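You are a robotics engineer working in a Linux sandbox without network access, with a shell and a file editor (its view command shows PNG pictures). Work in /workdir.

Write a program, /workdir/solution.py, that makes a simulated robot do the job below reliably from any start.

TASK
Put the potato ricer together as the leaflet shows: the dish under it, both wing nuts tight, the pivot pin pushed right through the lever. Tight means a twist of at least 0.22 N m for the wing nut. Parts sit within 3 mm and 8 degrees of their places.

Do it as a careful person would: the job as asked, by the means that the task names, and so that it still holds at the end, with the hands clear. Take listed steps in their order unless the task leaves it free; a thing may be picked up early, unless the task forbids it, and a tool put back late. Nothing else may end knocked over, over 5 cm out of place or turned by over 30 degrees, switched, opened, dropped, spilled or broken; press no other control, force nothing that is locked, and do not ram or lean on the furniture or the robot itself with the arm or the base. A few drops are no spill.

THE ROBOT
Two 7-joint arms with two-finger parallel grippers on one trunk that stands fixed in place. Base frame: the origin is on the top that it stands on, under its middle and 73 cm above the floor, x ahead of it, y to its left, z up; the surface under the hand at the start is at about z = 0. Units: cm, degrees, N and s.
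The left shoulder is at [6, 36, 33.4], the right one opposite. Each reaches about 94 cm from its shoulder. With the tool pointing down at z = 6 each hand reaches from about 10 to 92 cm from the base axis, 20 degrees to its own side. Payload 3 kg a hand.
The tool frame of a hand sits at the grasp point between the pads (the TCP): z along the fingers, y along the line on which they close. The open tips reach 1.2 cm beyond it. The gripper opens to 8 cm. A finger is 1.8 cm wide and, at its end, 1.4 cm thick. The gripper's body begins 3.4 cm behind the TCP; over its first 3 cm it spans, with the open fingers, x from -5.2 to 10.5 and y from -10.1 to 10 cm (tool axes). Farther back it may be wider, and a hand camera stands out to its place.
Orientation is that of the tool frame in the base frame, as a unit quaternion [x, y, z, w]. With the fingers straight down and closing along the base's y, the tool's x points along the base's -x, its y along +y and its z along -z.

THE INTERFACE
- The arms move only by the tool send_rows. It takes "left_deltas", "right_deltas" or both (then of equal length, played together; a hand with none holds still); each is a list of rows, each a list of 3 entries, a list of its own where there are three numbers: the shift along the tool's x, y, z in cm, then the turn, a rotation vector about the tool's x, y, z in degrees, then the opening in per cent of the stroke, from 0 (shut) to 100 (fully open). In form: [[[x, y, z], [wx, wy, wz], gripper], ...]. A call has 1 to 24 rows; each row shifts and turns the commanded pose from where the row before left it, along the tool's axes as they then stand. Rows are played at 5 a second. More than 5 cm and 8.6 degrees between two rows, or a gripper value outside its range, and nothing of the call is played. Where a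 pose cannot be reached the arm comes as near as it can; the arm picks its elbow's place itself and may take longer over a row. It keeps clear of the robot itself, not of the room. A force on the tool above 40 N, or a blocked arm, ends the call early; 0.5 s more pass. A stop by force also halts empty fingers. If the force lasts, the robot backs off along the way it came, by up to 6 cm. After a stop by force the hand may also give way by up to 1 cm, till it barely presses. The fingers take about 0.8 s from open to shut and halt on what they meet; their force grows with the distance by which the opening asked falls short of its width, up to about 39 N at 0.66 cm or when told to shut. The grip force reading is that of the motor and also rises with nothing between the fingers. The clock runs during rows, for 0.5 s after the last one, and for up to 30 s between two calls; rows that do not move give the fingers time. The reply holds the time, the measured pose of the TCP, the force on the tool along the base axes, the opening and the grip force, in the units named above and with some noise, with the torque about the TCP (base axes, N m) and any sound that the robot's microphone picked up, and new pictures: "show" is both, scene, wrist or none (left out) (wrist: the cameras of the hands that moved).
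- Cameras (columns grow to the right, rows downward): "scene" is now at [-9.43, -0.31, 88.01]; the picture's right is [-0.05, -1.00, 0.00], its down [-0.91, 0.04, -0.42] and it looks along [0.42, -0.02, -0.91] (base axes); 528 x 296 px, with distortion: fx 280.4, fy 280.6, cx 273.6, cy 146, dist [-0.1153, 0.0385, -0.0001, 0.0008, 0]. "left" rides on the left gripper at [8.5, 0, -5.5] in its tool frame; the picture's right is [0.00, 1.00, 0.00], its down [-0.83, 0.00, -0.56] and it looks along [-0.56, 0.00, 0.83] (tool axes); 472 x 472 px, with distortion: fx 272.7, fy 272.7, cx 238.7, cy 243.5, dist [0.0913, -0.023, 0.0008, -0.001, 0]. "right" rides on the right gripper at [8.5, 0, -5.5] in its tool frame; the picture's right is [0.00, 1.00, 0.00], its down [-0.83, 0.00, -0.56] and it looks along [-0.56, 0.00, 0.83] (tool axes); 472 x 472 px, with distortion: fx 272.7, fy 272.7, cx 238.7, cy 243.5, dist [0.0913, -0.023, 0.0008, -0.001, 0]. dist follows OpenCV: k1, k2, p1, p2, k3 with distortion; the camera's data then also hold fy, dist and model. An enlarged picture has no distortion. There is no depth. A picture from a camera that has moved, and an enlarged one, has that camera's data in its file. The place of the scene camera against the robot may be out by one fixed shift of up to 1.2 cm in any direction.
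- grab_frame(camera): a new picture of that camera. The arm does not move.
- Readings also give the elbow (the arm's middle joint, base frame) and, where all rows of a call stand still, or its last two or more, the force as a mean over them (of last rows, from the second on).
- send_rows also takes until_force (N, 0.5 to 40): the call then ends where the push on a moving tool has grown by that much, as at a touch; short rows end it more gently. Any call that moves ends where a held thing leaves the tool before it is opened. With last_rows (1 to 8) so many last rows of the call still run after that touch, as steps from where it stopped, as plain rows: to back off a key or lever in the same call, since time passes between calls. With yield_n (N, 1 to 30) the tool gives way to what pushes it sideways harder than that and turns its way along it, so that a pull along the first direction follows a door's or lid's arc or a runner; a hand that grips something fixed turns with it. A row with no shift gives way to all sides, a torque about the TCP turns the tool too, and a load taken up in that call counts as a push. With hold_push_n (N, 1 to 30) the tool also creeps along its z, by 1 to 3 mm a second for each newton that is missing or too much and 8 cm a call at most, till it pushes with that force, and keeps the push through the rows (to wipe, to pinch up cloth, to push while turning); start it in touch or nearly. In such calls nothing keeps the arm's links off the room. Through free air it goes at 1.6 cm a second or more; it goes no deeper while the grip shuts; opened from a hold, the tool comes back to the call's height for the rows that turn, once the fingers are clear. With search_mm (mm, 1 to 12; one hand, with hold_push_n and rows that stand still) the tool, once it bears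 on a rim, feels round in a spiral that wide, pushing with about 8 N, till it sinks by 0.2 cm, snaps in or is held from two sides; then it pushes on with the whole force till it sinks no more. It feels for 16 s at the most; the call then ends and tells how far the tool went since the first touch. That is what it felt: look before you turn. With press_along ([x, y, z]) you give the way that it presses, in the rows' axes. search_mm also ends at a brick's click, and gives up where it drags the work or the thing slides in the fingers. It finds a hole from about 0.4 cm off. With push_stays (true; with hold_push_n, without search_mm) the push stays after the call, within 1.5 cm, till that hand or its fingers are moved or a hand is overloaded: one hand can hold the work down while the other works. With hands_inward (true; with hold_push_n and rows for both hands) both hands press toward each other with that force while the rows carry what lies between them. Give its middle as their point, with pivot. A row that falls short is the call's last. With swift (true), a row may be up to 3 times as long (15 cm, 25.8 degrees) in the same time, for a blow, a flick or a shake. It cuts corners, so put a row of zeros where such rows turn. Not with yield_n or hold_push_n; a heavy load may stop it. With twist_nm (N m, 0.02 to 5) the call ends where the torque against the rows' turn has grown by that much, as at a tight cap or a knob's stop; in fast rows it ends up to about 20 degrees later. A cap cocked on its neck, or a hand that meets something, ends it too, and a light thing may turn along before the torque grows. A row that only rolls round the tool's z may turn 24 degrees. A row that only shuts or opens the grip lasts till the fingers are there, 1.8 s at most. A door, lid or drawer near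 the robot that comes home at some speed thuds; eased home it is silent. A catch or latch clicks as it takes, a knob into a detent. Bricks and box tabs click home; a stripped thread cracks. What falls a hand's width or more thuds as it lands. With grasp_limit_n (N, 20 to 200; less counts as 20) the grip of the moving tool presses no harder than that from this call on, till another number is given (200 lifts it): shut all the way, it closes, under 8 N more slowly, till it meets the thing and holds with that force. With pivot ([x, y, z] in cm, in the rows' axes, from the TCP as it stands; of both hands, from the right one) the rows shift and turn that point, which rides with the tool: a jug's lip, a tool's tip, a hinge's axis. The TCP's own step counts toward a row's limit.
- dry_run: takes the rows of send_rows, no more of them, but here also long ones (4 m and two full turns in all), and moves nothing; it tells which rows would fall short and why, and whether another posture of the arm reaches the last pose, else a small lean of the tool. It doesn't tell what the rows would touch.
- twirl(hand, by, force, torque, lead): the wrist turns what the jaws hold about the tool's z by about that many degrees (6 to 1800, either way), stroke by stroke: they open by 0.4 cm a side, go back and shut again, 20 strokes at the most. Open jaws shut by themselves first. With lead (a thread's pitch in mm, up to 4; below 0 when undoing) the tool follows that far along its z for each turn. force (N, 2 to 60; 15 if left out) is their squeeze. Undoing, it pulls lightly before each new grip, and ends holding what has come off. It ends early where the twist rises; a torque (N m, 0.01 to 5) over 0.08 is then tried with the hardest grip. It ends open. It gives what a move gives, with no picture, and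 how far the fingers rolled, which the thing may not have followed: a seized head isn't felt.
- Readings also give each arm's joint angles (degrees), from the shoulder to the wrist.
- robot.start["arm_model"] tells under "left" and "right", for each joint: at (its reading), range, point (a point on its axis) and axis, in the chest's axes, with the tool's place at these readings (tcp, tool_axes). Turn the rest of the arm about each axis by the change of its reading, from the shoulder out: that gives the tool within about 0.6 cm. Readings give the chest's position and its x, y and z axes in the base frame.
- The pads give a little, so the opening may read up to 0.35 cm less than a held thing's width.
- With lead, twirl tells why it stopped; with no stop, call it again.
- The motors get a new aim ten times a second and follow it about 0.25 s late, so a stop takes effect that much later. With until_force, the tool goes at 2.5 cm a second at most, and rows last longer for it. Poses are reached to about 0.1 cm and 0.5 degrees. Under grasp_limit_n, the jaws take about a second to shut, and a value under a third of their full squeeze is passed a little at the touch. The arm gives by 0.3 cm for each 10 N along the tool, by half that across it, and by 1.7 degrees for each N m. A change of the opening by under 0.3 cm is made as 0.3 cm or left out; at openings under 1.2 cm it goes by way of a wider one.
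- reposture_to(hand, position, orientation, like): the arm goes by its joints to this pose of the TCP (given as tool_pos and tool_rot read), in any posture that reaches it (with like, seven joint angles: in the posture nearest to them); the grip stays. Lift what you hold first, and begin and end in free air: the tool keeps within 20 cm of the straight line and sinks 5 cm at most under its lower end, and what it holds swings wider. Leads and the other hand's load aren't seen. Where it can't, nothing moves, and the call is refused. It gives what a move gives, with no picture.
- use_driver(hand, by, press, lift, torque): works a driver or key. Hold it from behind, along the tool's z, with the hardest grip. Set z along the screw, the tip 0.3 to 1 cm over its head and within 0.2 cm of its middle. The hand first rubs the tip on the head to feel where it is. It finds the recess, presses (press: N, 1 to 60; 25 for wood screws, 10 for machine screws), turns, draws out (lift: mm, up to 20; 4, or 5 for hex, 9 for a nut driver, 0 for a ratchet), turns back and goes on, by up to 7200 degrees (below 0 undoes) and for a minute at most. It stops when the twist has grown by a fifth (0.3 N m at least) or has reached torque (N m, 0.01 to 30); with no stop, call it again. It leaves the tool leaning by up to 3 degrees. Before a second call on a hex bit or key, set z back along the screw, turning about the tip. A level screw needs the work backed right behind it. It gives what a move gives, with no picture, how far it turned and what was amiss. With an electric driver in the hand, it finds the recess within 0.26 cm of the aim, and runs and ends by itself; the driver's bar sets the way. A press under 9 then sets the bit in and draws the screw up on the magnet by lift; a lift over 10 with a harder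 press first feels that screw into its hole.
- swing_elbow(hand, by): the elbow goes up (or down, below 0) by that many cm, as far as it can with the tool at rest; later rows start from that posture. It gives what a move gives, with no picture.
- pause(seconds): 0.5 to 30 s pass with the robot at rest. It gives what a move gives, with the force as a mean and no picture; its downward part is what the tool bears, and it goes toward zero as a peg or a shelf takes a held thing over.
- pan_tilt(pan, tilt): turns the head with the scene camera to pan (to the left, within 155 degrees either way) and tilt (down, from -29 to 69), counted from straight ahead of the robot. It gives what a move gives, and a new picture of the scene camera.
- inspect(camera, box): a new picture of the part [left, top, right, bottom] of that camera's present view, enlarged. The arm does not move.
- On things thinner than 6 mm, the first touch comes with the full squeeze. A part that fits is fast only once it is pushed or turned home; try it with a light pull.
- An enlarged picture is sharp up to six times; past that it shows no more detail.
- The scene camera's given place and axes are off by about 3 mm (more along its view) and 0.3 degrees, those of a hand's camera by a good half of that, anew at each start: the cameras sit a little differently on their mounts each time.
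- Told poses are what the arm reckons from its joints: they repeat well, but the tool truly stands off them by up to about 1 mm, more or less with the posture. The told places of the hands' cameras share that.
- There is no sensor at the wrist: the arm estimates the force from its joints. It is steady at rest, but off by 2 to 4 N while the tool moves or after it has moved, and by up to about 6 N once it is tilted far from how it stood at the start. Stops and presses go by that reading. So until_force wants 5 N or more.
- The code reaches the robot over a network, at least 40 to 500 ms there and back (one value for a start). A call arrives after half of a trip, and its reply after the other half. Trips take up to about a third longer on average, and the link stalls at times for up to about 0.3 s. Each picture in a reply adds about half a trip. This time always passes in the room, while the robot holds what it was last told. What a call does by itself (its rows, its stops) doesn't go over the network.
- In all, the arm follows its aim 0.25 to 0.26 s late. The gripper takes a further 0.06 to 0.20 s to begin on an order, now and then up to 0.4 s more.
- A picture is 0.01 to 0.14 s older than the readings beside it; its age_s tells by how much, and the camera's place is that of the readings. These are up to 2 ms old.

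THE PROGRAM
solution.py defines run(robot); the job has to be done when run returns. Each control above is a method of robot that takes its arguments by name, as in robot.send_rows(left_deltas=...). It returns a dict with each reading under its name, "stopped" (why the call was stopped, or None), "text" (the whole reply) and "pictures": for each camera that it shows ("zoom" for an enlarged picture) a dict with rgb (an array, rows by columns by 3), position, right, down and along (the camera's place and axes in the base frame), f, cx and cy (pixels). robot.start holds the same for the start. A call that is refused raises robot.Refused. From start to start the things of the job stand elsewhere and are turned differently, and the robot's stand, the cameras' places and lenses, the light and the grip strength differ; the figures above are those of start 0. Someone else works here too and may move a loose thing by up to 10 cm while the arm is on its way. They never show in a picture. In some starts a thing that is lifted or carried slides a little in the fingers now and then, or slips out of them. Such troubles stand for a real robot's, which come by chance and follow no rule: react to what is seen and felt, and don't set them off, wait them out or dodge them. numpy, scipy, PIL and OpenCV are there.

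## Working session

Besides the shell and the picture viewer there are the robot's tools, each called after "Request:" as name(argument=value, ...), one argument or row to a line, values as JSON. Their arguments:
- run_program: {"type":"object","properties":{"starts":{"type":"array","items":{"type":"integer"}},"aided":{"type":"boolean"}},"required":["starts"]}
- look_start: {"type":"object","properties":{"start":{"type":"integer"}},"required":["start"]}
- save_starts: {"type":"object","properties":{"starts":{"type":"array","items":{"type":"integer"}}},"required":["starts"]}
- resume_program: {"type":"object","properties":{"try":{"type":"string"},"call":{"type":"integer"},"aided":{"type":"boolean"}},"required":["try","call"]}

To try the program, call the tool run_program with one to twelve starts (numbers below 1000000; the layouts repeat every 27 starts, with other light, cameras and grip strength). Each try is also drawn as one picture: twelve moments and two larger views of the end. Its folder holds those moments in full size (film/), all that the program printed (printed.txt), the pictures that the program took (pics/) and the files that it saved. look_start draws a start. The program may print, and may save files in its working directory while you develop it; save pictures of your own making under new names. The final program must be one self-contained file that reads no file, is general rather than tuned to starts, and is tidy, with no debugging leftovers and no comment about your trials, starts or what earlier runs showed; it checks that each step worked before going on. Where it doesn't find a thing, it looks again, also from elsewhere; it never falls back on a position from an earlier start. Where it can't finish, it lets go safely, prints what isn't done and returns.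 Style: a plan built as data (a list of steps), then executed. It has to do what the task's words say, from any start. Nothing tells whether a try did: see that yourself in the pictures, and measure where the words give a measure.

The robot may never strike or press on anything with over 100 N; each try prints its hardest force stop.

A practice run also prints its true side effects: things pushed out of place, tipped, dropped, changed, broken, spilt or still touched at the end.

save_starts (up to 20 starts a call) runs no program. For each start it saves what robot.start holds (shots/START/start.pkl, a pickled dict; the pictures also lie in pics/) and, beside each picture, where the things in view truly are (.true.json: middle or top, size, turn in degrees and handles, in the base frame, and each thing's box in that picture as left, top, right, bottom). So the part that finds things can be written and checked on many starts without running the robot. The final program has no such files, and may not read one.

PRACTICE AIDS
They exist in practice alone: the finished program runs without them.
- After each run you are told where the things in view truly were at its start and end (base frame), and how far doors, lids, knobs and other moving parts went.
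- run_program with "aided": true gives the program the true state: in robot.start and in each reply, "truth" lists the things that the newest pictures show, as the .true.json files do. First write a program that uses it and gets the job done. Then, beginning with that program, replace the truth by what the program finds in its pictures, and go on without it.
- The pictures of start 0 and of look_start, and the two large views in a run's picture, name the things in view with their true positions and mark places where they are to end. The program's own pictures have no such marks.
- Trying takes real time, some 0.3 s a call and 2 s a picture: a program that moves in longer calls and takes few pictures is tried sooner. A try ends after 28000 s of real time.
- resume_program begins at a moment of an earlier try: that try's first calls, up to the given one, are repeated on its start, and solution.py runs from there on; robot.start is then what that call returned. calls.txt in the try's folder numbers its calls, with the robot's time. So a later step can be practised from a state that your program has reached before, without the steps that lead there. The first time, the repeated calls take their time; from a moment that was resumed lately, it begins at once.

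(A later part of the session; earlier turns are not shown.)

```bash
cd /workdir && ls && ls dev dev/src && wc -l dev/src/* && cat dev/src/j_job.py
```

```text
__pycache__
dev
pics
runs
shots
solution.py
start0
tmp
dev:
L.py
build.sh
calls.py
d1.py
d2.py
d3.py
d4.py
e1.py
e2.py
e3.py
e4.py
e5.py
e6.py
e7.py
e8.py
e9.py
ed.py
fake.py
final.sh
kin0.py
last.sh
layouts.py
meas.py
mont.py
plansim.py
rec.py
slips.py
src
stats.py
t1.py
x_asm.py
x_lib.py
x_more.py

dev/src:
a_geometry.py
b_models.py
c_arm.py
d_space.py
e_view.py
f_find.py
g_robot.py
h_eyes.py
i_hands.py
j_job.py
   266 dev/src/a_geometry.py
   115 dev/src/b_models.py
   105 dev/src/c_arm.py
   279 dev/src/d_space.py
   227 dev/src/e_view.py
   241 dev/src/f_find.py
   178 dev/src/g_robot.py
   307 dev/src/h_eyes.py
   318 dev/src/i_hands.py
   365 dev/src/j_job.py
  2401 total


# ---------------------------------------------------------------- the steps

Site = namedtuple("Site", "cost post path in_way")
HOVER = 3.5
THREAD_PITCH = 0.125
NUT_SEAT = SHOULDER_HEIGHT + 1
TURNING_HEIGHT = NUT_SEAT + 1.7
TIGHT = 0.75
PIN_SEAT = PIVOT @ shift(1.17, 0, -1)
PINNED_WIDTH = 4.82
TRIES = 8


def trail(pose, post, goal):
    """The poses that the stand goes through when it is drawn by one post, trailing on its far edge."""
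    lead, tail, poses = carry(pose, post * X), carry(pose, -np.sign(post) * 9.5 * X), [pose]
    for point in np.linspace(lead, goal, 2 + int(length(goal - lead) / 2))[1:]:
        heading = unit(point - tail)
        tail = point - heading * (POST + 9.5)
        along = heading * np.sign(post)
        poses.append(flat(*(point - heading * POST)[:2], np.degrees(np.arctan2(along[1], along[0]))))
    return poses


def footprint(path, border=0.0):
    plate = grid(np.linspace(-1, 1, 16) * (9.5 + border), np.linspace(-1, 1, 10) * (5.75 + border), [0])
    return np.vstack([carry(pose, plate) for pose in path])


class Job:
    """The steps of the assembly."""

    def __init__(self, robot):
        self.room = Room()
        self.body = Body(robot, self.room)
        self.arms = {side: Arm(self.body, side) for side in SIDES}
        self.eyes = Eyes(self.body, self.arms)
        self.hands = Hands(self.room, self.arms, self.eyes)

    def get_ready(self):
        """Take the hands up and out of the way, and check their cameras."""
        self.body.call("pan_tilt", pan=0, tilt=HEAD_TILT)
        for side, arm in self.arms.items():
            out = (arm.pose[:3, 3] - SHOULDER * MIRROR[side]) * (1, 1, 0)
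            raised = shift(z=40 - arm.pose[2, 3]) @ arm.pose
            arm.attempt(raised, frame(unit(out) * min(0, 45 - length(out))) @ raised)
        for arm in sorted(self.arms.values(), key=lambda each: abs(each.pose[1, 3])):
            arm.rest()
            arm.calibrate()

    def survey(self):
        self.eyes.survey()

    def sites(self):
        """The places to which the stand could be drawn, the best first."""
        stand, found = self.room.stand, []
        fixed = cKDTree(np.vstack([self.room.clutter, FIXTURES.cloud, self.room.leaflet.cloud()])[:, :2])
        margin = min(3, fixed.query(footprint([stand.pose])[:, :2])[0].min() - 0.3)
        for post, bend, distance in itertools.product((-POST, POST), range(-40, 41, 10), range(0, 40, 2)):
            goal = carry(stand.pose, post * X + np.sign(post) * distance * rotation(Z, bend) @ X)
            path = trail(stand.pose, post, goal) if distance else [stand.pose]
            swept = cKDTree(footprint(path)[:, :2])
            if fixed.query(swept.data)[0].min() > margin:
                in_way = [each for each in self.room.loose()
                          if distance and swept.query(each.cloud()[:, :2])[0].min() < 1.6]
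                x = path[-1][0, 3]
                cost = (reach_penalty(carry(path[-1], np.outer((-POST, POST), X))).sum() + 4 * len(in_way)
                        + 1.5 * max(0, 25 - x, x - 31) + abs(bend) / 20 + distance / 20)
                found.append(Site(cost, post, path, in_way))
        return sorted(found, key=lambda site: site.cost)

    def place_stand(self):
        """Draw the stand to where both hands can work on it, clearing its way first."""
        stand = self.room.stand
        for _ in range(12):
            site, holder = self.sites()[0], self.hands.holder()
            print("site", round(site.cost, 1), site.path[-1][:2, 3], round(yaw_of(site.path[-1])), [each.name for each in site.in_way])  # DEBUG
            in_way = [holder.held] if holder else site.in_way
            if in_way:
                first = min(in_way, key=lambda each: length(each.pose[:2, 3] - site.path[-1][:2, 3]))
                self.hands.put_aside(first, footprint(site.path, 2))
            elif self.draw_stand(site):
                stand.pose = stand.nearest(stand.pose, self.room.leaflet.pose)
                return
        raise Trouble("the stand could not be brought within reach")

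    def draw_stand(self, site):
        """Take the stand by a stud and draw it along; tells whether it has come to its site."""
        stand, expected, paths = self.room.stand, self.room.stand.pose, []
        for flip, pitch in itertools.product((90, 270), either_way(PITCHES[:3])):
            grip = shift(site.post, 0, STUD_HEIGHT - 0.8) @ turn(Z, flip) @ DOWN @ turn(Y, pitch)
            poses = [shift(z=7) @ stand.pose] + site.path[::3] + site.path[-1:]
            paths.append(((pitch / 10) ** 2, [pose @ grip for pose in poses]))
        arm, (_, first, *_) = self.hands.reach(paths, 3.5, [stand])
        grasp = Grasp(0, inverse(stand.pose) @ first, 0.75, 3.5)
        if self.eyes.locate(arm, stand) and apart(expected, stand.pose)[0] < 2:
            if len(site.path) == 1:
                return True
            path = [stand.pose @ inverse(expected) @ pose @ grasp.pose for pose in site.path]
            arm.move(shift(z=7) @ path[0])
            self.hands.straddle(arm, stand, path[0])
            self.hands.close_on(arm, stand, grasp)
            arm.attempt(*[shift(z=0.8) @ pose for pose in path], stride=1)
            arm.attempt(shift(z=path[-1][2, 3] - arm.pose[2, 3]) @ arm.pose, stride=0.3, until_force=2 * TOUCH)
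            stand.pose = level(arm.pose @ inverse(grasp.pose))
            arm.grip(grasp.opening)
            arm.withdraw()
            if self.eyes.locate(arm, stand):
                return apart(site.path[-1], stand.pose)[0] < 4
        self.eyes.seek(stand)
        return False

    def next_part(self, name, seat):
        holder, place = self.hands.holder(), carry(self.room.stand.pose, seat[:3, 3])
        if holder and (holder.held.name != name or holder.regrip):
            self.hands.put_aside(holder.held)
        elif holder:
            return holder.held
        return min((each for each in self.room.loose() if each.name == name),
                   key=lambda each: length(each.pose[:3, 3] - place))

    def fit_part(self, name, seat, entry, guide, fall=0.0, slack=0.3, shoulder=0.0):
        """Lower a part on to its seat, aiming by a guide. It first meets the others at the height of entry.
        It may have to pass a shoulder, or be let go for a fall, so far over its seat; if it is stopped within slack
        of its seat, it slides on by itself."""
        stand, thing = self.room.stand, self.next_part(name, seat)
        release = shift(z=fall) @ seat
        depth, least = entry - release[2, 3], POOR_MATCH
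        arm = self.hands.fetch(thing, Goal(thing.alike(stand.pose @ release), depth + HOVER))
        try:
            for attempt in itertools.count():
                hover = arm.pose
                self.eyes.gauge_stand(arm, *guide)
                short = self.hands.lower(arm, stand.pose @ release, depth, not fall and slack < 1, shoulder)
                steady = self.eyes.gauge_hold(arm)
                if short < (slack if attempt else 0.3) and (steady or sits(thing, stand.pose @ release)):
                    break
                arm.move(shift(z=hover[2, 3] - arm.pose[2, 3]) @ arm.pose, stride=1)
                if attempt == 2 or not self.eyes.gauge_hold(arm):
                    arm.regrip = attempt == 2
                    raise Trouble(f"the {name} does not go down to its seat")
        except Slip:
            least = CLEAR_MATCH * 0.8
        self.hands.let_go(arm, thing, stand.pose @ seat)
        self.eyes.check_seat(arm, thing, min(slack + fall, depth), least)
        thing.fitted = True

    def tighten(self, post):
        """Turn the wing nut on a post down until it is tight."""
        nut = min(self.room.named("nut"), key=lambda each: length((each.pose - self.room.stand.pose @ post)[:2, 3]))
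        grasp = grasps("nut")[0]._replace(opening=4.8)
        firsts = [flat(*nut.pose[:2, 3], yaw, TURNING_HEIGHT) @ DOWN for yaw in range(0, 360, 20)]
        paths = [(0, [shift(z=7) @ first] + [first @ turn(Z, roll) for roll in range(0, 211, 30)]) for first in firsts]
        arm, (_, first, *_) = self.hands.reach(paths, grasp.opening, [nut])
        arm.move(shift(z=4) @ first)
        self.eyes.gauge_nut(arm, nut)
        first = frame((*nut.pose[:2, 3], TURNING_HEIGHT), first[:3, :3])
        roll = yaw_of(inverse(first) @ nut.pose @ grasp.pose) % 180
        arm.move(*[shift(z=4) @ first @ turn(Z, angle) for angle in (roll / 2, roll)])
        self.hands.straddle(arm, nut, first @ turn(Z, roll))
        self.hands.close_on(arm, nut, grasp)
        self.wind(arm, first, roll)
        arm.roll(-15, 5)
        arm.grip(grasp.opening)
        arm.move(shift(z=4) @ arm.pose, stride=1)
        self.eyes.gauge_nut(arm, nut)
        if nut.pose[2, 3] > NUT_SEAT + 0.35:
            raise Trouble("the wing nut is not down on the bridge")

    def wind(self, arm, first, roll):
        """Turn the gripped wing nut half a turn at a time, from a roll beyond the first tool pose, till it is tight.
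        Each new grip is taken halfway toward where the nut has drawn the hand."""
        for _ in range(24):
            stopped = arm.roll(180 - roll, 15, THREAD_PITCH, twist_nm=0.3)
            print("stroke", _, stopped, arm.pose[:3, 3], arm.reading("moment"), arm.reading("wrist_force"), arm.width)  # DEBUG
            roll, drawn = 180, arm.pose
            if stopped:
                arm.roll(-15, 5)
                if arm.roll(45, 2.5, twist_nm=TIGHT):
                    print("top up", arm.reading("moment"), arm.width, mark())  # DEBUG
                    return
                roll = (yaw_of(inverse(first) @ arm.pose) + 45) % 360 - 45
            arm.grip(arm.grasp.opening)
            if roll > 160:
                roll -= 180
                if arm.roll(-180, 22.5, twist_nm=0.6):
                    raise Trouble("the fingers caught on something beside the wing nut")
            centre = np.r_[(drawn + arm.pose)[:2, 3] / 2, TURNING_HEIGHT]
            arm.send([arm.row(np.r_[carry(inverse(arm.pose), centre), 0, 0, 0])])
            arm.grip(0)
            if not 0.4 < arm.width < 2.9:
                raise Trouble("the fingers lost the wing nut")
        raise Trouble("the wing nut does not get tight")

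    def line_up_lever(self):
        """Slide the lever along its slots till its eye is in line with the holes in the bridge."""
        lever, grasp = self.room.named("lever")[0], grasps("lever")[0]
        seat = self.room.stand.pose @ SEATS["lever"]
        paths = [(each.cost, [seat @ shift(0, 1.5, rise) @ each.pose for rise in (5, 0)])
                 for each in grasps("lever") if each.width == grasp.width and each.cost < 10]
        arm, (_, end) = self.hands.reach(paths, grasp.opening, [lever])
        grip = inverse(seat) @ end
        for _ in range(4):
            self.eyes.gauge_stand(arm, *BY_BRIDGE)
            self.eyes.gauge_lever(arm, lever)
            seat = self.room.stand.pose @ SEATS["lever"]
            error = (inverse(seat) @ lever.pose)[1, 3]
            if abs(error) < 0.15:
                return
            start, end = seat @ grip, seat @ shift(y=-error) @ grip
            arm.move(shift(z=4) @ start)
            self.hands.straddle(arm, lever, start)
            self.hands.close_on(arm, lever, grasp)
            arm.attempt(shift(z=0.3) @ start, shift(z=0.3) @ end, end, stride=0.3, until_force=TOUCH)
            self.hands.let_go(arm, lever, seat @ shift(y=(arm.pose - end)[:3, 3] @ seat[:3, 1]))
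        raise Trouble("the eye of the lever does not line up")

    def start_pin(self):
        """Put the pivot pin through the near cheek of the bridge and on into the lever's eye."""
        bridge, pin = self.room.named("bridge")[0], self.next_part("pin", PIN_SEAT)
        arm = self.hands.fetch(pin, Goal([bridge.pose @ PIN_SEAT @ shift(3)], HOVER))
        for _ in range(3):
            hover = arm.pose
            self.eyes.gauge_stand(arm, *BY_BRIDGE)
            end, way = bridge.pose @ PIN_SEAT @ inverse(arm.hold), -bridge.pose[:3, 0]
            start = frame(-2.9 * way) @ end
            arm.move(shift(z=2) @ start, start, stride=1)
            short = self.hands.insert(arm, end, way, True)
            if short < 1.1:
                self.hands.let_go(arm, pin, bridge.pose @ PIN_SEAT @ shift(max(0, short)))
                pin.fitted = True
                return
            arm.move(frame(way * (short - 2.9)) @ arm.pose, stride=0.5)
            arm.move(hover, stride=1)
            self.eyes.gauge_hold(arm)
        arm.regrip = True
        raise Trouble("the pin does not go into its hole")

    def press_pin(self):
        """Squeeze the pin home between the fingers, one on its head and one behind the far cheek."""
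        bridge, pin = self.room.named("bridge")[0], self.room.named("pin")[0]
        if not pin.fitted:
            self.start_pin()
        middle = 0.96 + (inverse(bridge.pose @ PIN_SEAT) @ pin.pose)[0, 3] / 4
        grips = [(pitch, PIVOT @ shift(middle, 0, 0.2) @ turn(Z, flip) @ DOWN @ turn(Y, pitch))
                 for flip in (90, 270) for pitch in either_way(PITCHES[:3])]
        paths = [((pitch / 10) ** 2, [shift(z=rise) @ bridge.pose @ grip for rise in (6, 0)]) for pitch, grip in grips]
        arm, (_, end) = self.hands.reach(paths, FULL_OPENING, [pin])
        grip = inverse(bridge.pose) @ end
        self.eyes.gauge_stand(arm, *BY_BRIDGE)
        arm.move(shift(z=6) @ bridge.pose @ grip)
        self.hands.straddle(arm, pin, bridge.pose @ grip)
        arm.grip(0)
        self.body.call("pause", seconds=1)
        short = arm.width - PINNED_WIDTH
        print("pressed", arm.width, arm.reading("wrist_force"), mark())  # DEBUG
        arm.grip(FULL_OPENING)
        if short < -0.6:
            pin.fitted, pin.lost = False, True
            raise Trouble("the pin has dropped out")
        pin.pose = bridge.pose @ PIN_SEAT @ shift(max(0, short))
        if short > 0.22:
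            raise Trouble("the pin is not home")

    def clear_hands(self):
        for arm in self.arms.values():
            arm.rest()

    def back_off(self):
        """After trouble, take the hands up from the work, and remember where they failed."""
        for arm in self.arms.values():
            if arm.task is not None:
                self.room.mishaps.append((arm.side, arm.task))
            with contextlib.suppress(Trouble):
                if arm.way_out and not arm.held:
                    arm.grip(min(FULL_OPENING, max(arm.opening, arm.width + 2)))
                arm.withdraw()

    def perform(self, step):
        """Do one step. After trouble, find what is lost and begin anew, with narrower margins if there was no room."""
        self.room.caution = 1.0
        for left in range(TRIES - 1, -1, -1):
            for arm in self.arms.values():
                arm.task = None
            try:
                for thing in self.room.loose():
                    if thing.lost:
                        self.eyes.seek(thing)
                return step.action(self, **step.arguments)
            except Trouble as trouble:
                print(f"While trying to {step.title}: {trouble}.")
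                if isinstance(trouble, NoRoom):
                    self.room.caution = max(0.25, self.room.caution / 2)
                self.back_off()
                if not left:
                    raise

    def give_up(self):
        """Put down what is held, if need be on what lies right under it, and take the hands away."""
        for let_go in (self.hands.put_aside, self.hands.set_down):
            with contextlib.suppress(Trouble):
                if self.hands.holder():
                    let_go(self.hands.holder().held)
        with contextlib.suppress(Trouble):
            self.clear_hands()


# ---------------------------------------------------------------- the plan

Step = namedtuple("Step", "title action arguments")
SEATS = {name: shift(z=height) for name, height in dict(
    stand=0, posts=0, dish=1.5, cradle=7.05, sieve=7.4, barrel=7.7, plunger=7.7, bridge=SHOULDER_HEIGHT).items()}
SEATS["lever"] = SEATS["bridge"] @ PIVOT @ inverse(LEVER_EYE)
BY_BRIDGE = ("bridge", SEATS["bridge"])


def fitting(title, name, entry, guide, **more):
    return Step(title, Job.fit_part,
                dict(name=name, seat=SEATS[name], entry=entry, guide=(guide, SEATS[guide]), **more))


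def threading(title, name, post, height, **more):
    return Step(title, Job.fit_part,
                dict(name=name, seat=shift(z=height) @ post, entry=STUD_HEIGHT, guide=("post", post), **more))


PLAN = [
    Step("get ready", Job.get_ready, {}),
    Step("find the parts", Job.survey, {}),
    Step("set the stand within reach", Job.place_stand, {}),
    fitting("put the dish in its ring", "dish", 1.8, "stand"),
    threading("slip on the first spacer", "spacer", POSTS[0], 1.5, fall=9.3, slack=4.0),
    threading("slip on the second spacer", "spacer", POSTS[1], 1.5, fall=9.3, slack=4.0),
    fitting("slide the cradle down the posts", "cradle", STUD_HEIGHT, "posts", slack=7.5, shoulder=8.75),
    fitting("put the sieve in the cradle", "sieve", 8.0, "cradle"),
    fitting("put the barrel in the sieve", "barrel", 9.3, "sieve"),
    fitting("put the plunger in the barrel", "plunger", 13.6, "barrel", slack=4.5),
    fitting("put the bridge on the posts", "bridge", 18.5, "posts"),
    threading("put on the first wing nut", "nut", POSTS[0], 17.55),
    Step("tighten the first wing nut", Job.tighten, dict(post=POSTS[0])),
    threading("put on the second wing nut", "nut", POSTS[1], 17.55),
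    Step("tighten the second wing nut", Job.tighten, dict(post=POSTS[1])),
    fitting("lay the lever in the bridge", "lever", 20.6, "bridge", slack=0.9),
    Step("line up the eye of the lever", Job.line_up_lever, {}),
    Step("put the pivot pin in", Job.start_pin, {}),
    Step("press the pivot pin home", Job.press_pin, {}),
    Step("take the hands away", Job.clear_hands, {}),
]


def run(robot):
    job = Job(robot)
    for index, step in enumerate(PLAN):
        if checkpoint(job, index, step):  # DEBUG
            continue  # DEBUG
        try:
            job.perform(step)
        except Exception as reason:
            print(traceback.format_exc())  # DEBUG
            job.give_up()
            print(f"Not done ({reason}): {'; '.join(each.title for each in PLAN[index:])}.")
            return
    print("The potato ricer is put together.")
```

```bash
cd /workdir && ls runs | tail -20 && cat runs/059_start1015/dbg.txt | head -150
```

```text
058_start1011
058_start1012
058_start1013
058_start1014
058_start1015
058_start1016
058_start1017
058_start1018
058_start1019
058_start1020
059_start1008
059_start1010
059_start1011
059_start1012
059_start1013
059_start1015
059_start1016
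059_start1017
059_start1019
059_start1020
== 0 get ready 0.0 #0 cpu 1
mount left [ 0.32 -0.09 -0.25] 0.57
mount right [ 0.04  0.05 -0.03] 0.5
== 1 find the parts 14.7 #9 cpu 1
identify stand 0.40@28,-24/0
identify leaflet 0.46@50,-28/0
identify dish 0.44@14,-4/0
identify bridge 0.57@28,-45/0 0.46@28,-45/0 0.23@28,-45/0
identify cradle 0.65@38,7/0
identify lever 0.40@27,-59/0 0.19@83,-8/0 0.17@28,8/0
identify pin 0.37@39,-44/0 0.37@39,-44/0 0.19@40,-47/0
identify sieve 0.38@42,-10/0
identify barrel 0.35@42,-27/0 0.19@43,-37/0 0.10@19,-2/0
identify plunger 0.47@43,-37/0
identify spacer 0.44@20,13/0 0.40@20,7/0
identify spacer 0.40@20,7/0
identify nut 0.25@27,3/0 0.20@42,-51/0 0.16@27,2/0
identify nut 0.20@42,-51/0 0.15@42,-51/0 0.09@24,13/0
== 2 set the stand within reach 50.9 #62 cpu 50
site 8.2 [ 29.17 -10.39] 93 []
   located stand 0.78 err [0.19 0.1  0.  ] yaw 0.2 tilt 0.0/0 #67 cpu 53
grip stand 0.74 37.2
   #72 send_rows stopped in row 3 (left hand): the force on the tool changed by as much as was asked; the c 
   located stand 0.77 err [0.15 0.09 0.  ] yaw 0.2 tilt 0.0/0 #75 cpu 53
== 3 put the dish in its ring 106.6 #75 cpu 53
plan dish left 12.7 0.0
   located dish 0.65 err [ 0.08 -0.    0.  ]  tilt 0.0/0 #79 cpu 56
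there dish [0.   0.02 0.04 0.4  0.29 0.  ] 0.68 #82 cpu 57
grip dish 0.53 37.0
hold dish [-0.    0.14 -0.02 -1.21 -0.9   0.68] 0.63
   held dish 0.63 err [0.06 0.03 0.23]  tilt 1.2/2 #85 cpu 58
hold dish [-0.01  0.01 -0.02 -0.1   0.15  0.22] 0.72
   held dish 0.72 err [0.05 0.07 0.05]  tilt 0.2/0 #88 cpu 60
guide stand [-0.04 -0.11  0.05  0.02  0.05 -0.03] 0.6
   stand stand 0.60 err [0.05 0.13 0.  ] yaw 0.1 tilt 0.0/0 #89 cpu 60
   #91 send_rows stopped in row 5 (left hand): the force on the tool changed by as much as was asked; the c 
lower dish -0.01 [ 0.01 -0.04 -0.01] [-1.1, 0.2, 2.0] #91 cpu 60
hold dish [-0.01  0.01 -0.02  0.03  0.09  0.33] 0.75
   held dish 0.75 err [0.06 0.11 0.01]  tilt 0.4/0 #92 cpu 61
seat dish [-0.    0.02 -0.02  0.07 -0.09  0.  ] 0.67
   seated dish 0.67 err [0.05 0.13 0.  ]  tilt 0.0/0 #95 cpu 62
== 4 slip on the first spacer 141.3 #95 cpu 62
plan spacer right 11.7 2.0
   located spacer 0.82 err [-0.01 -0.11  0.  ]  tilt 0.0/0 #102 cpu 68
there spacer [ 0.01 -0.02  0.13  0.47  0.1  -0.  ] 0.75 #105 cpu 68
grip spacer 2.33 36.7
hold spacer [-0.08 -0.01 -0.13 -0.05  0.53 -0.03] 0.7
   held spacer 0.70 err [ 0.   -0.05 -0.01]  tilt 0.5/0 #108 cpu 69
hold spacer [ 0.03  0.02 -0.    0.18 -0.42  0.11] 0.81
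   held spacer 0.81 err [-0.   -0.02  0.03]  tilt 0.7/1 #111 cpu 71
guide post [ 0.17 -0.07  0.01 -0.01 -0.   -0.  ] 0.64
   stand stand 0.64 err [-0.02 -0.03  0.  ] yaw 0.1 tilt 0.0/0 #112 cpu 71
lower spacer -0.33 [ 0.01  0.07 -0.33] [0.0, 0.0, 1.6] #115 cpu 71
hold spacer [ 0.14  0.01 -0.1   0.19 -0.47  0.12] 0.75
   held spacer 0.75 err [ 0.04 -0.17  0.1 ]  tilt 0.2/0 #116 cpu 72
   #117 send_rows  heard: thud
seat spacer [-0.07  0.05  0.17  0.02 -0.03 -0.01] 0.5
perched spacer [-0.16  0.06  0.68 -0.03 -0.68  0.01] 0.47
   seated spacer 0.50 err [ 0.06 -0.03  0.  ]  tilt 0.0/0 #119 cpu 73
== 5 slip on the second spacer 187.6 #119 cpu 73
plan spacer right 18.2 8.0
   located spacer 0.84 err [ 0.02 -0.03  0.  ]  tilt 0.0/0 #123 cpu 79
there spacer [ 0.02 -0.01  0.16  0.14 -0.05 -0.  ] 0.79 #126 cpu 79
grip spacer 2.26 37.1
hold spacer [-0.05 -0.   -0.08 -0.23  0.86 -0.21] 0.76
   held spacer 0.76 err [ 0.02 -0.03  0.05]  tilt 0.8/0 #129 cpu 80
hold spacer [ 0.01 -0.   -0.   -0.09  0.03 -0.08] 0.72
   held spacer 0.72 err [ 0.03 -0.01  0.02]  tilt 0.3/0 #132 cpu 82
guide post [-0.04  0.05  0.   -0.02 -0.   -0.  ] 0.49
   stand stand 0.49 err [0.02 0.01 0.  ] yaw 0.1 tilt 0.0/0 #133 cpu 82
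lower spacer -0.13 [ 0.04 -0.05 -0.13] [0.8, 3.1, 0.3] #136 cpu 82
hold spacer [-0.    0.   -0.01  0.1   0.17  0.08] 0.67
   held spacer 0.67 err [-0.01 -0.02 -0.02]  tilt 0.1/1 #137 cpu 83
   #138 send_rows  heard: thud
seat spacer [-0.04 -0.03  0.14  0.03  0.2   0.  ] 0.44
perched spacer [-0.09 -0.03  0.53  0.01 -0.09  0.01] 0.39
   seated spacer 0.44 err [-0.06 -0.09  0.  ]  tilt 0.0/0 #140 cpu 84
== 6 slide the cradle down the posts 228.5 #140 cpu 84
plan cradle left 9.8 0.0
   located cradle 0.86 err [0.03 0.11 0.  ] yaw 0.2 tilt 0.0/0 #145 cpu 86
there cradle [-0.02  0.02  0.08  0.27  0.32 -0.05] 0.77 #148 cpu 86
grip cradle 0.72 36.6
hold cradle [-0.04  0.01 -0.06  0.32 -0.16  1.11] 0.71
   held cradle 0.71 err [-0.03  0.08  0.13] yaw 0.2 tilt 0.2/0 #151 cpu 90
hold cradle [-0.   -0.01 -0.02 -0.35 -0.01  0.13] 0.73
   held cradle 0.73 err [0.03 0.11 0.21] yaw 0.2 tilt 0.3/1 #154 cpu 95
guide posts [-0.11  0.02  0.01  0.    0.    0.11] 0.51
   stand stand 0.51 err [0.04 0.12 0.  ] yaw 0.3 tilt 0.0/0 #155 cpu 96
eased True [0.0, 0.3, 0.9] #158 cpu 96
hold cradle [ 0.01  0.01  0.    0.08 -0.18 -0.03] 0.71
   held cradle 0.71 err [0.07 0.08 0.14] yaw 0.2 tilt 0.0/0 #159 cpu 101
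lower cradle -0.02 [ 0.    0.02 -0.02] [-0.6, 0.3, 5.1] #161 cpu 101
hold cradle [ 0.05  0.03 -0.1  -0.15 -0.23 -0.38] 0.74
   held cradle 0.74 err [0.08 0.17 0.14] yaw 0.6 tilt 0.4/1 #162 cpu 106
seat cradle [-0.06 -0.05  0.02 -0.   -0.23  0.07] 0.79
   seated cradle 0.79 err [0.04 0.02 0.05] yaw 0.3 tilt 0.0/0 #165 cpu 106
== 7 put the sieve in the cradle 293.0 #165 cpu 106
plan sieve left 14.3 0.0
   located sieve 0.79 err [-0.    0.09  0.  ]  tilt 0.0/0 #169 cpu 111
there sieve [ 0.03 -0.04  0.06 -0.36 -0.16  0.  ] 0.8 #172 cpu 111
grip sieve 0.31 37.2
hold sieve [-0.01  0.   -0.01 -0.16 -0.5  -0.06] 0.71
   held sieve 0.71 err [0.05 0.06 0.06]  tilt 0.4/0 #175 cpu 112
hold sieve [0.   0.   0.   0.08 0.14 0.03] 0.74
   held sieve 0.74 err [0.02 0.01 0.14]  tilt 0.3/1 #178 cpu 114
guide cradle [ 0.01 -0.03  0.03  0.   -0.01 -0.07] 0.57
   stand stand 0.57 err [0.01 0.11 0.  ] yaw 0.2 tilt 0.0/0 #179 cpu 114
   #181 send_rows stopped in row 6 (left hand): the force on the tool changed by as much as was asked; the c 
lower sieve 0.02 [0.09 0.04 0.02] [-0.3, -0.2, 1.9] #181 cpu 114
hold sieve [ 0.    0.02 -0.01  0.13  0.64  0.44] 0.74
   held sieve 0.74 err [0.02 0.09 0.03]  tilt 0.3/0 #182 cpu 115
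seat sieve [-0.1   0.15  0.03  0.08 -0.21 -0.01] 0.81
   seated sieve 0.81 err [-0.09  0.01  0.  ]  tilt 0.0/0 #185 cpu 115
== 8 put the barrel in the sieve 328.7 #185 cpu 115
plan barrel left 7.6 0.0
   located barrel 0.86 err [0.01 0.1  0.  ]  tilt 0.0/0 #189 cpu 121
there barrel [-0.04  0.03  0.04  0.15  0.14 -0.  ] 0.81 #192 cpu 121
grip barrel 0.36 37.0
hold barrel [ 0.05  0.06  0.06 -0.14  0.28 -0.22] 0.69
   held barrel 0.69 err [-0.04  0.09 -0.  ]  tilt 0.2/0 #195 cpu 122
hold barrel [-0.    0.   -0.   -0.03  0.13  0.11] 0.8
   held barrel 0.80 err [0.04 0.09 0.04]  tilt 0.2/0 #199 cpu 124
guide sieve [-0.1   0.12  0.03 -0.    0.   -0.  ] 0.57
   stand stand 0.57 err [0.13 0.21 0.  ] yaw 0.2 tilt 0.0/0 #200 cpu 124
lower barrel 0.01 [ 0.03 -0.08  0.01] [-0.9, 0.2, 6.7] #202 cpu 124
hold barrel [-0.01  0.02 -0.02  0.2   0.26  0.56] 0.84
   held barrel 0.84 err [0.09 0.06 0.02]  tilt 0.2/0 #203 cpu 125
seat barrel [ 0.07  0.01  0.03  0.04  0.08 -0.01] 0.81
   seated barrel 0.81 err [0.03 0.21 0.  ]  tilt 0.0/0 #206 cpu 125
== 9 put the plunger in the barrel 366.8 #206 cpu 125
plan plunger left 11.7 2.0
   located plunger 0.80 err [0.   0.07 0.  ]  tilt 0.0/0 #210 cpu 132
there plunger [-0.01  0.03  0.06  0.05 -0.01  0.  ] 0.8 #213 cpu 132
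grip plunger 1.15 36.9
hold plunger [-0.   -0.    0.   -0.2  -0.11 -0.04] 0.74
   held plunger 0.74 err [0.03 0.06 0.02]  tilt 0.1/0 #216 cpu 133
hold plunger [ 0.   -0.    0.    0.05  0.13  0.01] 0.77
   held plunger 0.77 err [-0.01 -0.    0.04]  tilt 0.4/0 #219 cpu 135
guide barrel [ 0.11 -0.02 -0.   -0.    0.03 -0.  ] 0.7
   stand stand 0.70 err [0.11 0.1  0.  ] yaw 0.2 tilt 0.0/0 #220 cpu 135
   #222 send_rows stopped in row 24 (left hand): the force on the tool changed by as much as was asked; the  
lower plunger 0.04 [ 0.13 -0.06  0.04] [-1.2, 0.2, 2.8] #222 cpu 135
hold plunger [-0.    0.   -0.   -0.03 -0.16 -0.01] 0.62
   held plunger 0.62 err [-0.01  0.07  0.05]  tilt 0.3/0 #223 cpu 135
seat plunger [0.07 0.02 0.05 0.12 0.32 0.  ] 0.49
perched plunger [-0.2   0.02  5.22  0.15  0.16 -0.04] 0.56
   seated plunger 0.49 err [-0.19  0.1   0.  ]  tilt 0.0/0 #226 cpu 136
== 10 put the bridge on the posts 406.8 #226 cpu 136
plan bridge right 53.2 2.0
   located bridge 0.77 err [ 0.   -0.09  0.  ] yaw 0.4 tilt 0.0/0 #234 cpu 137
```

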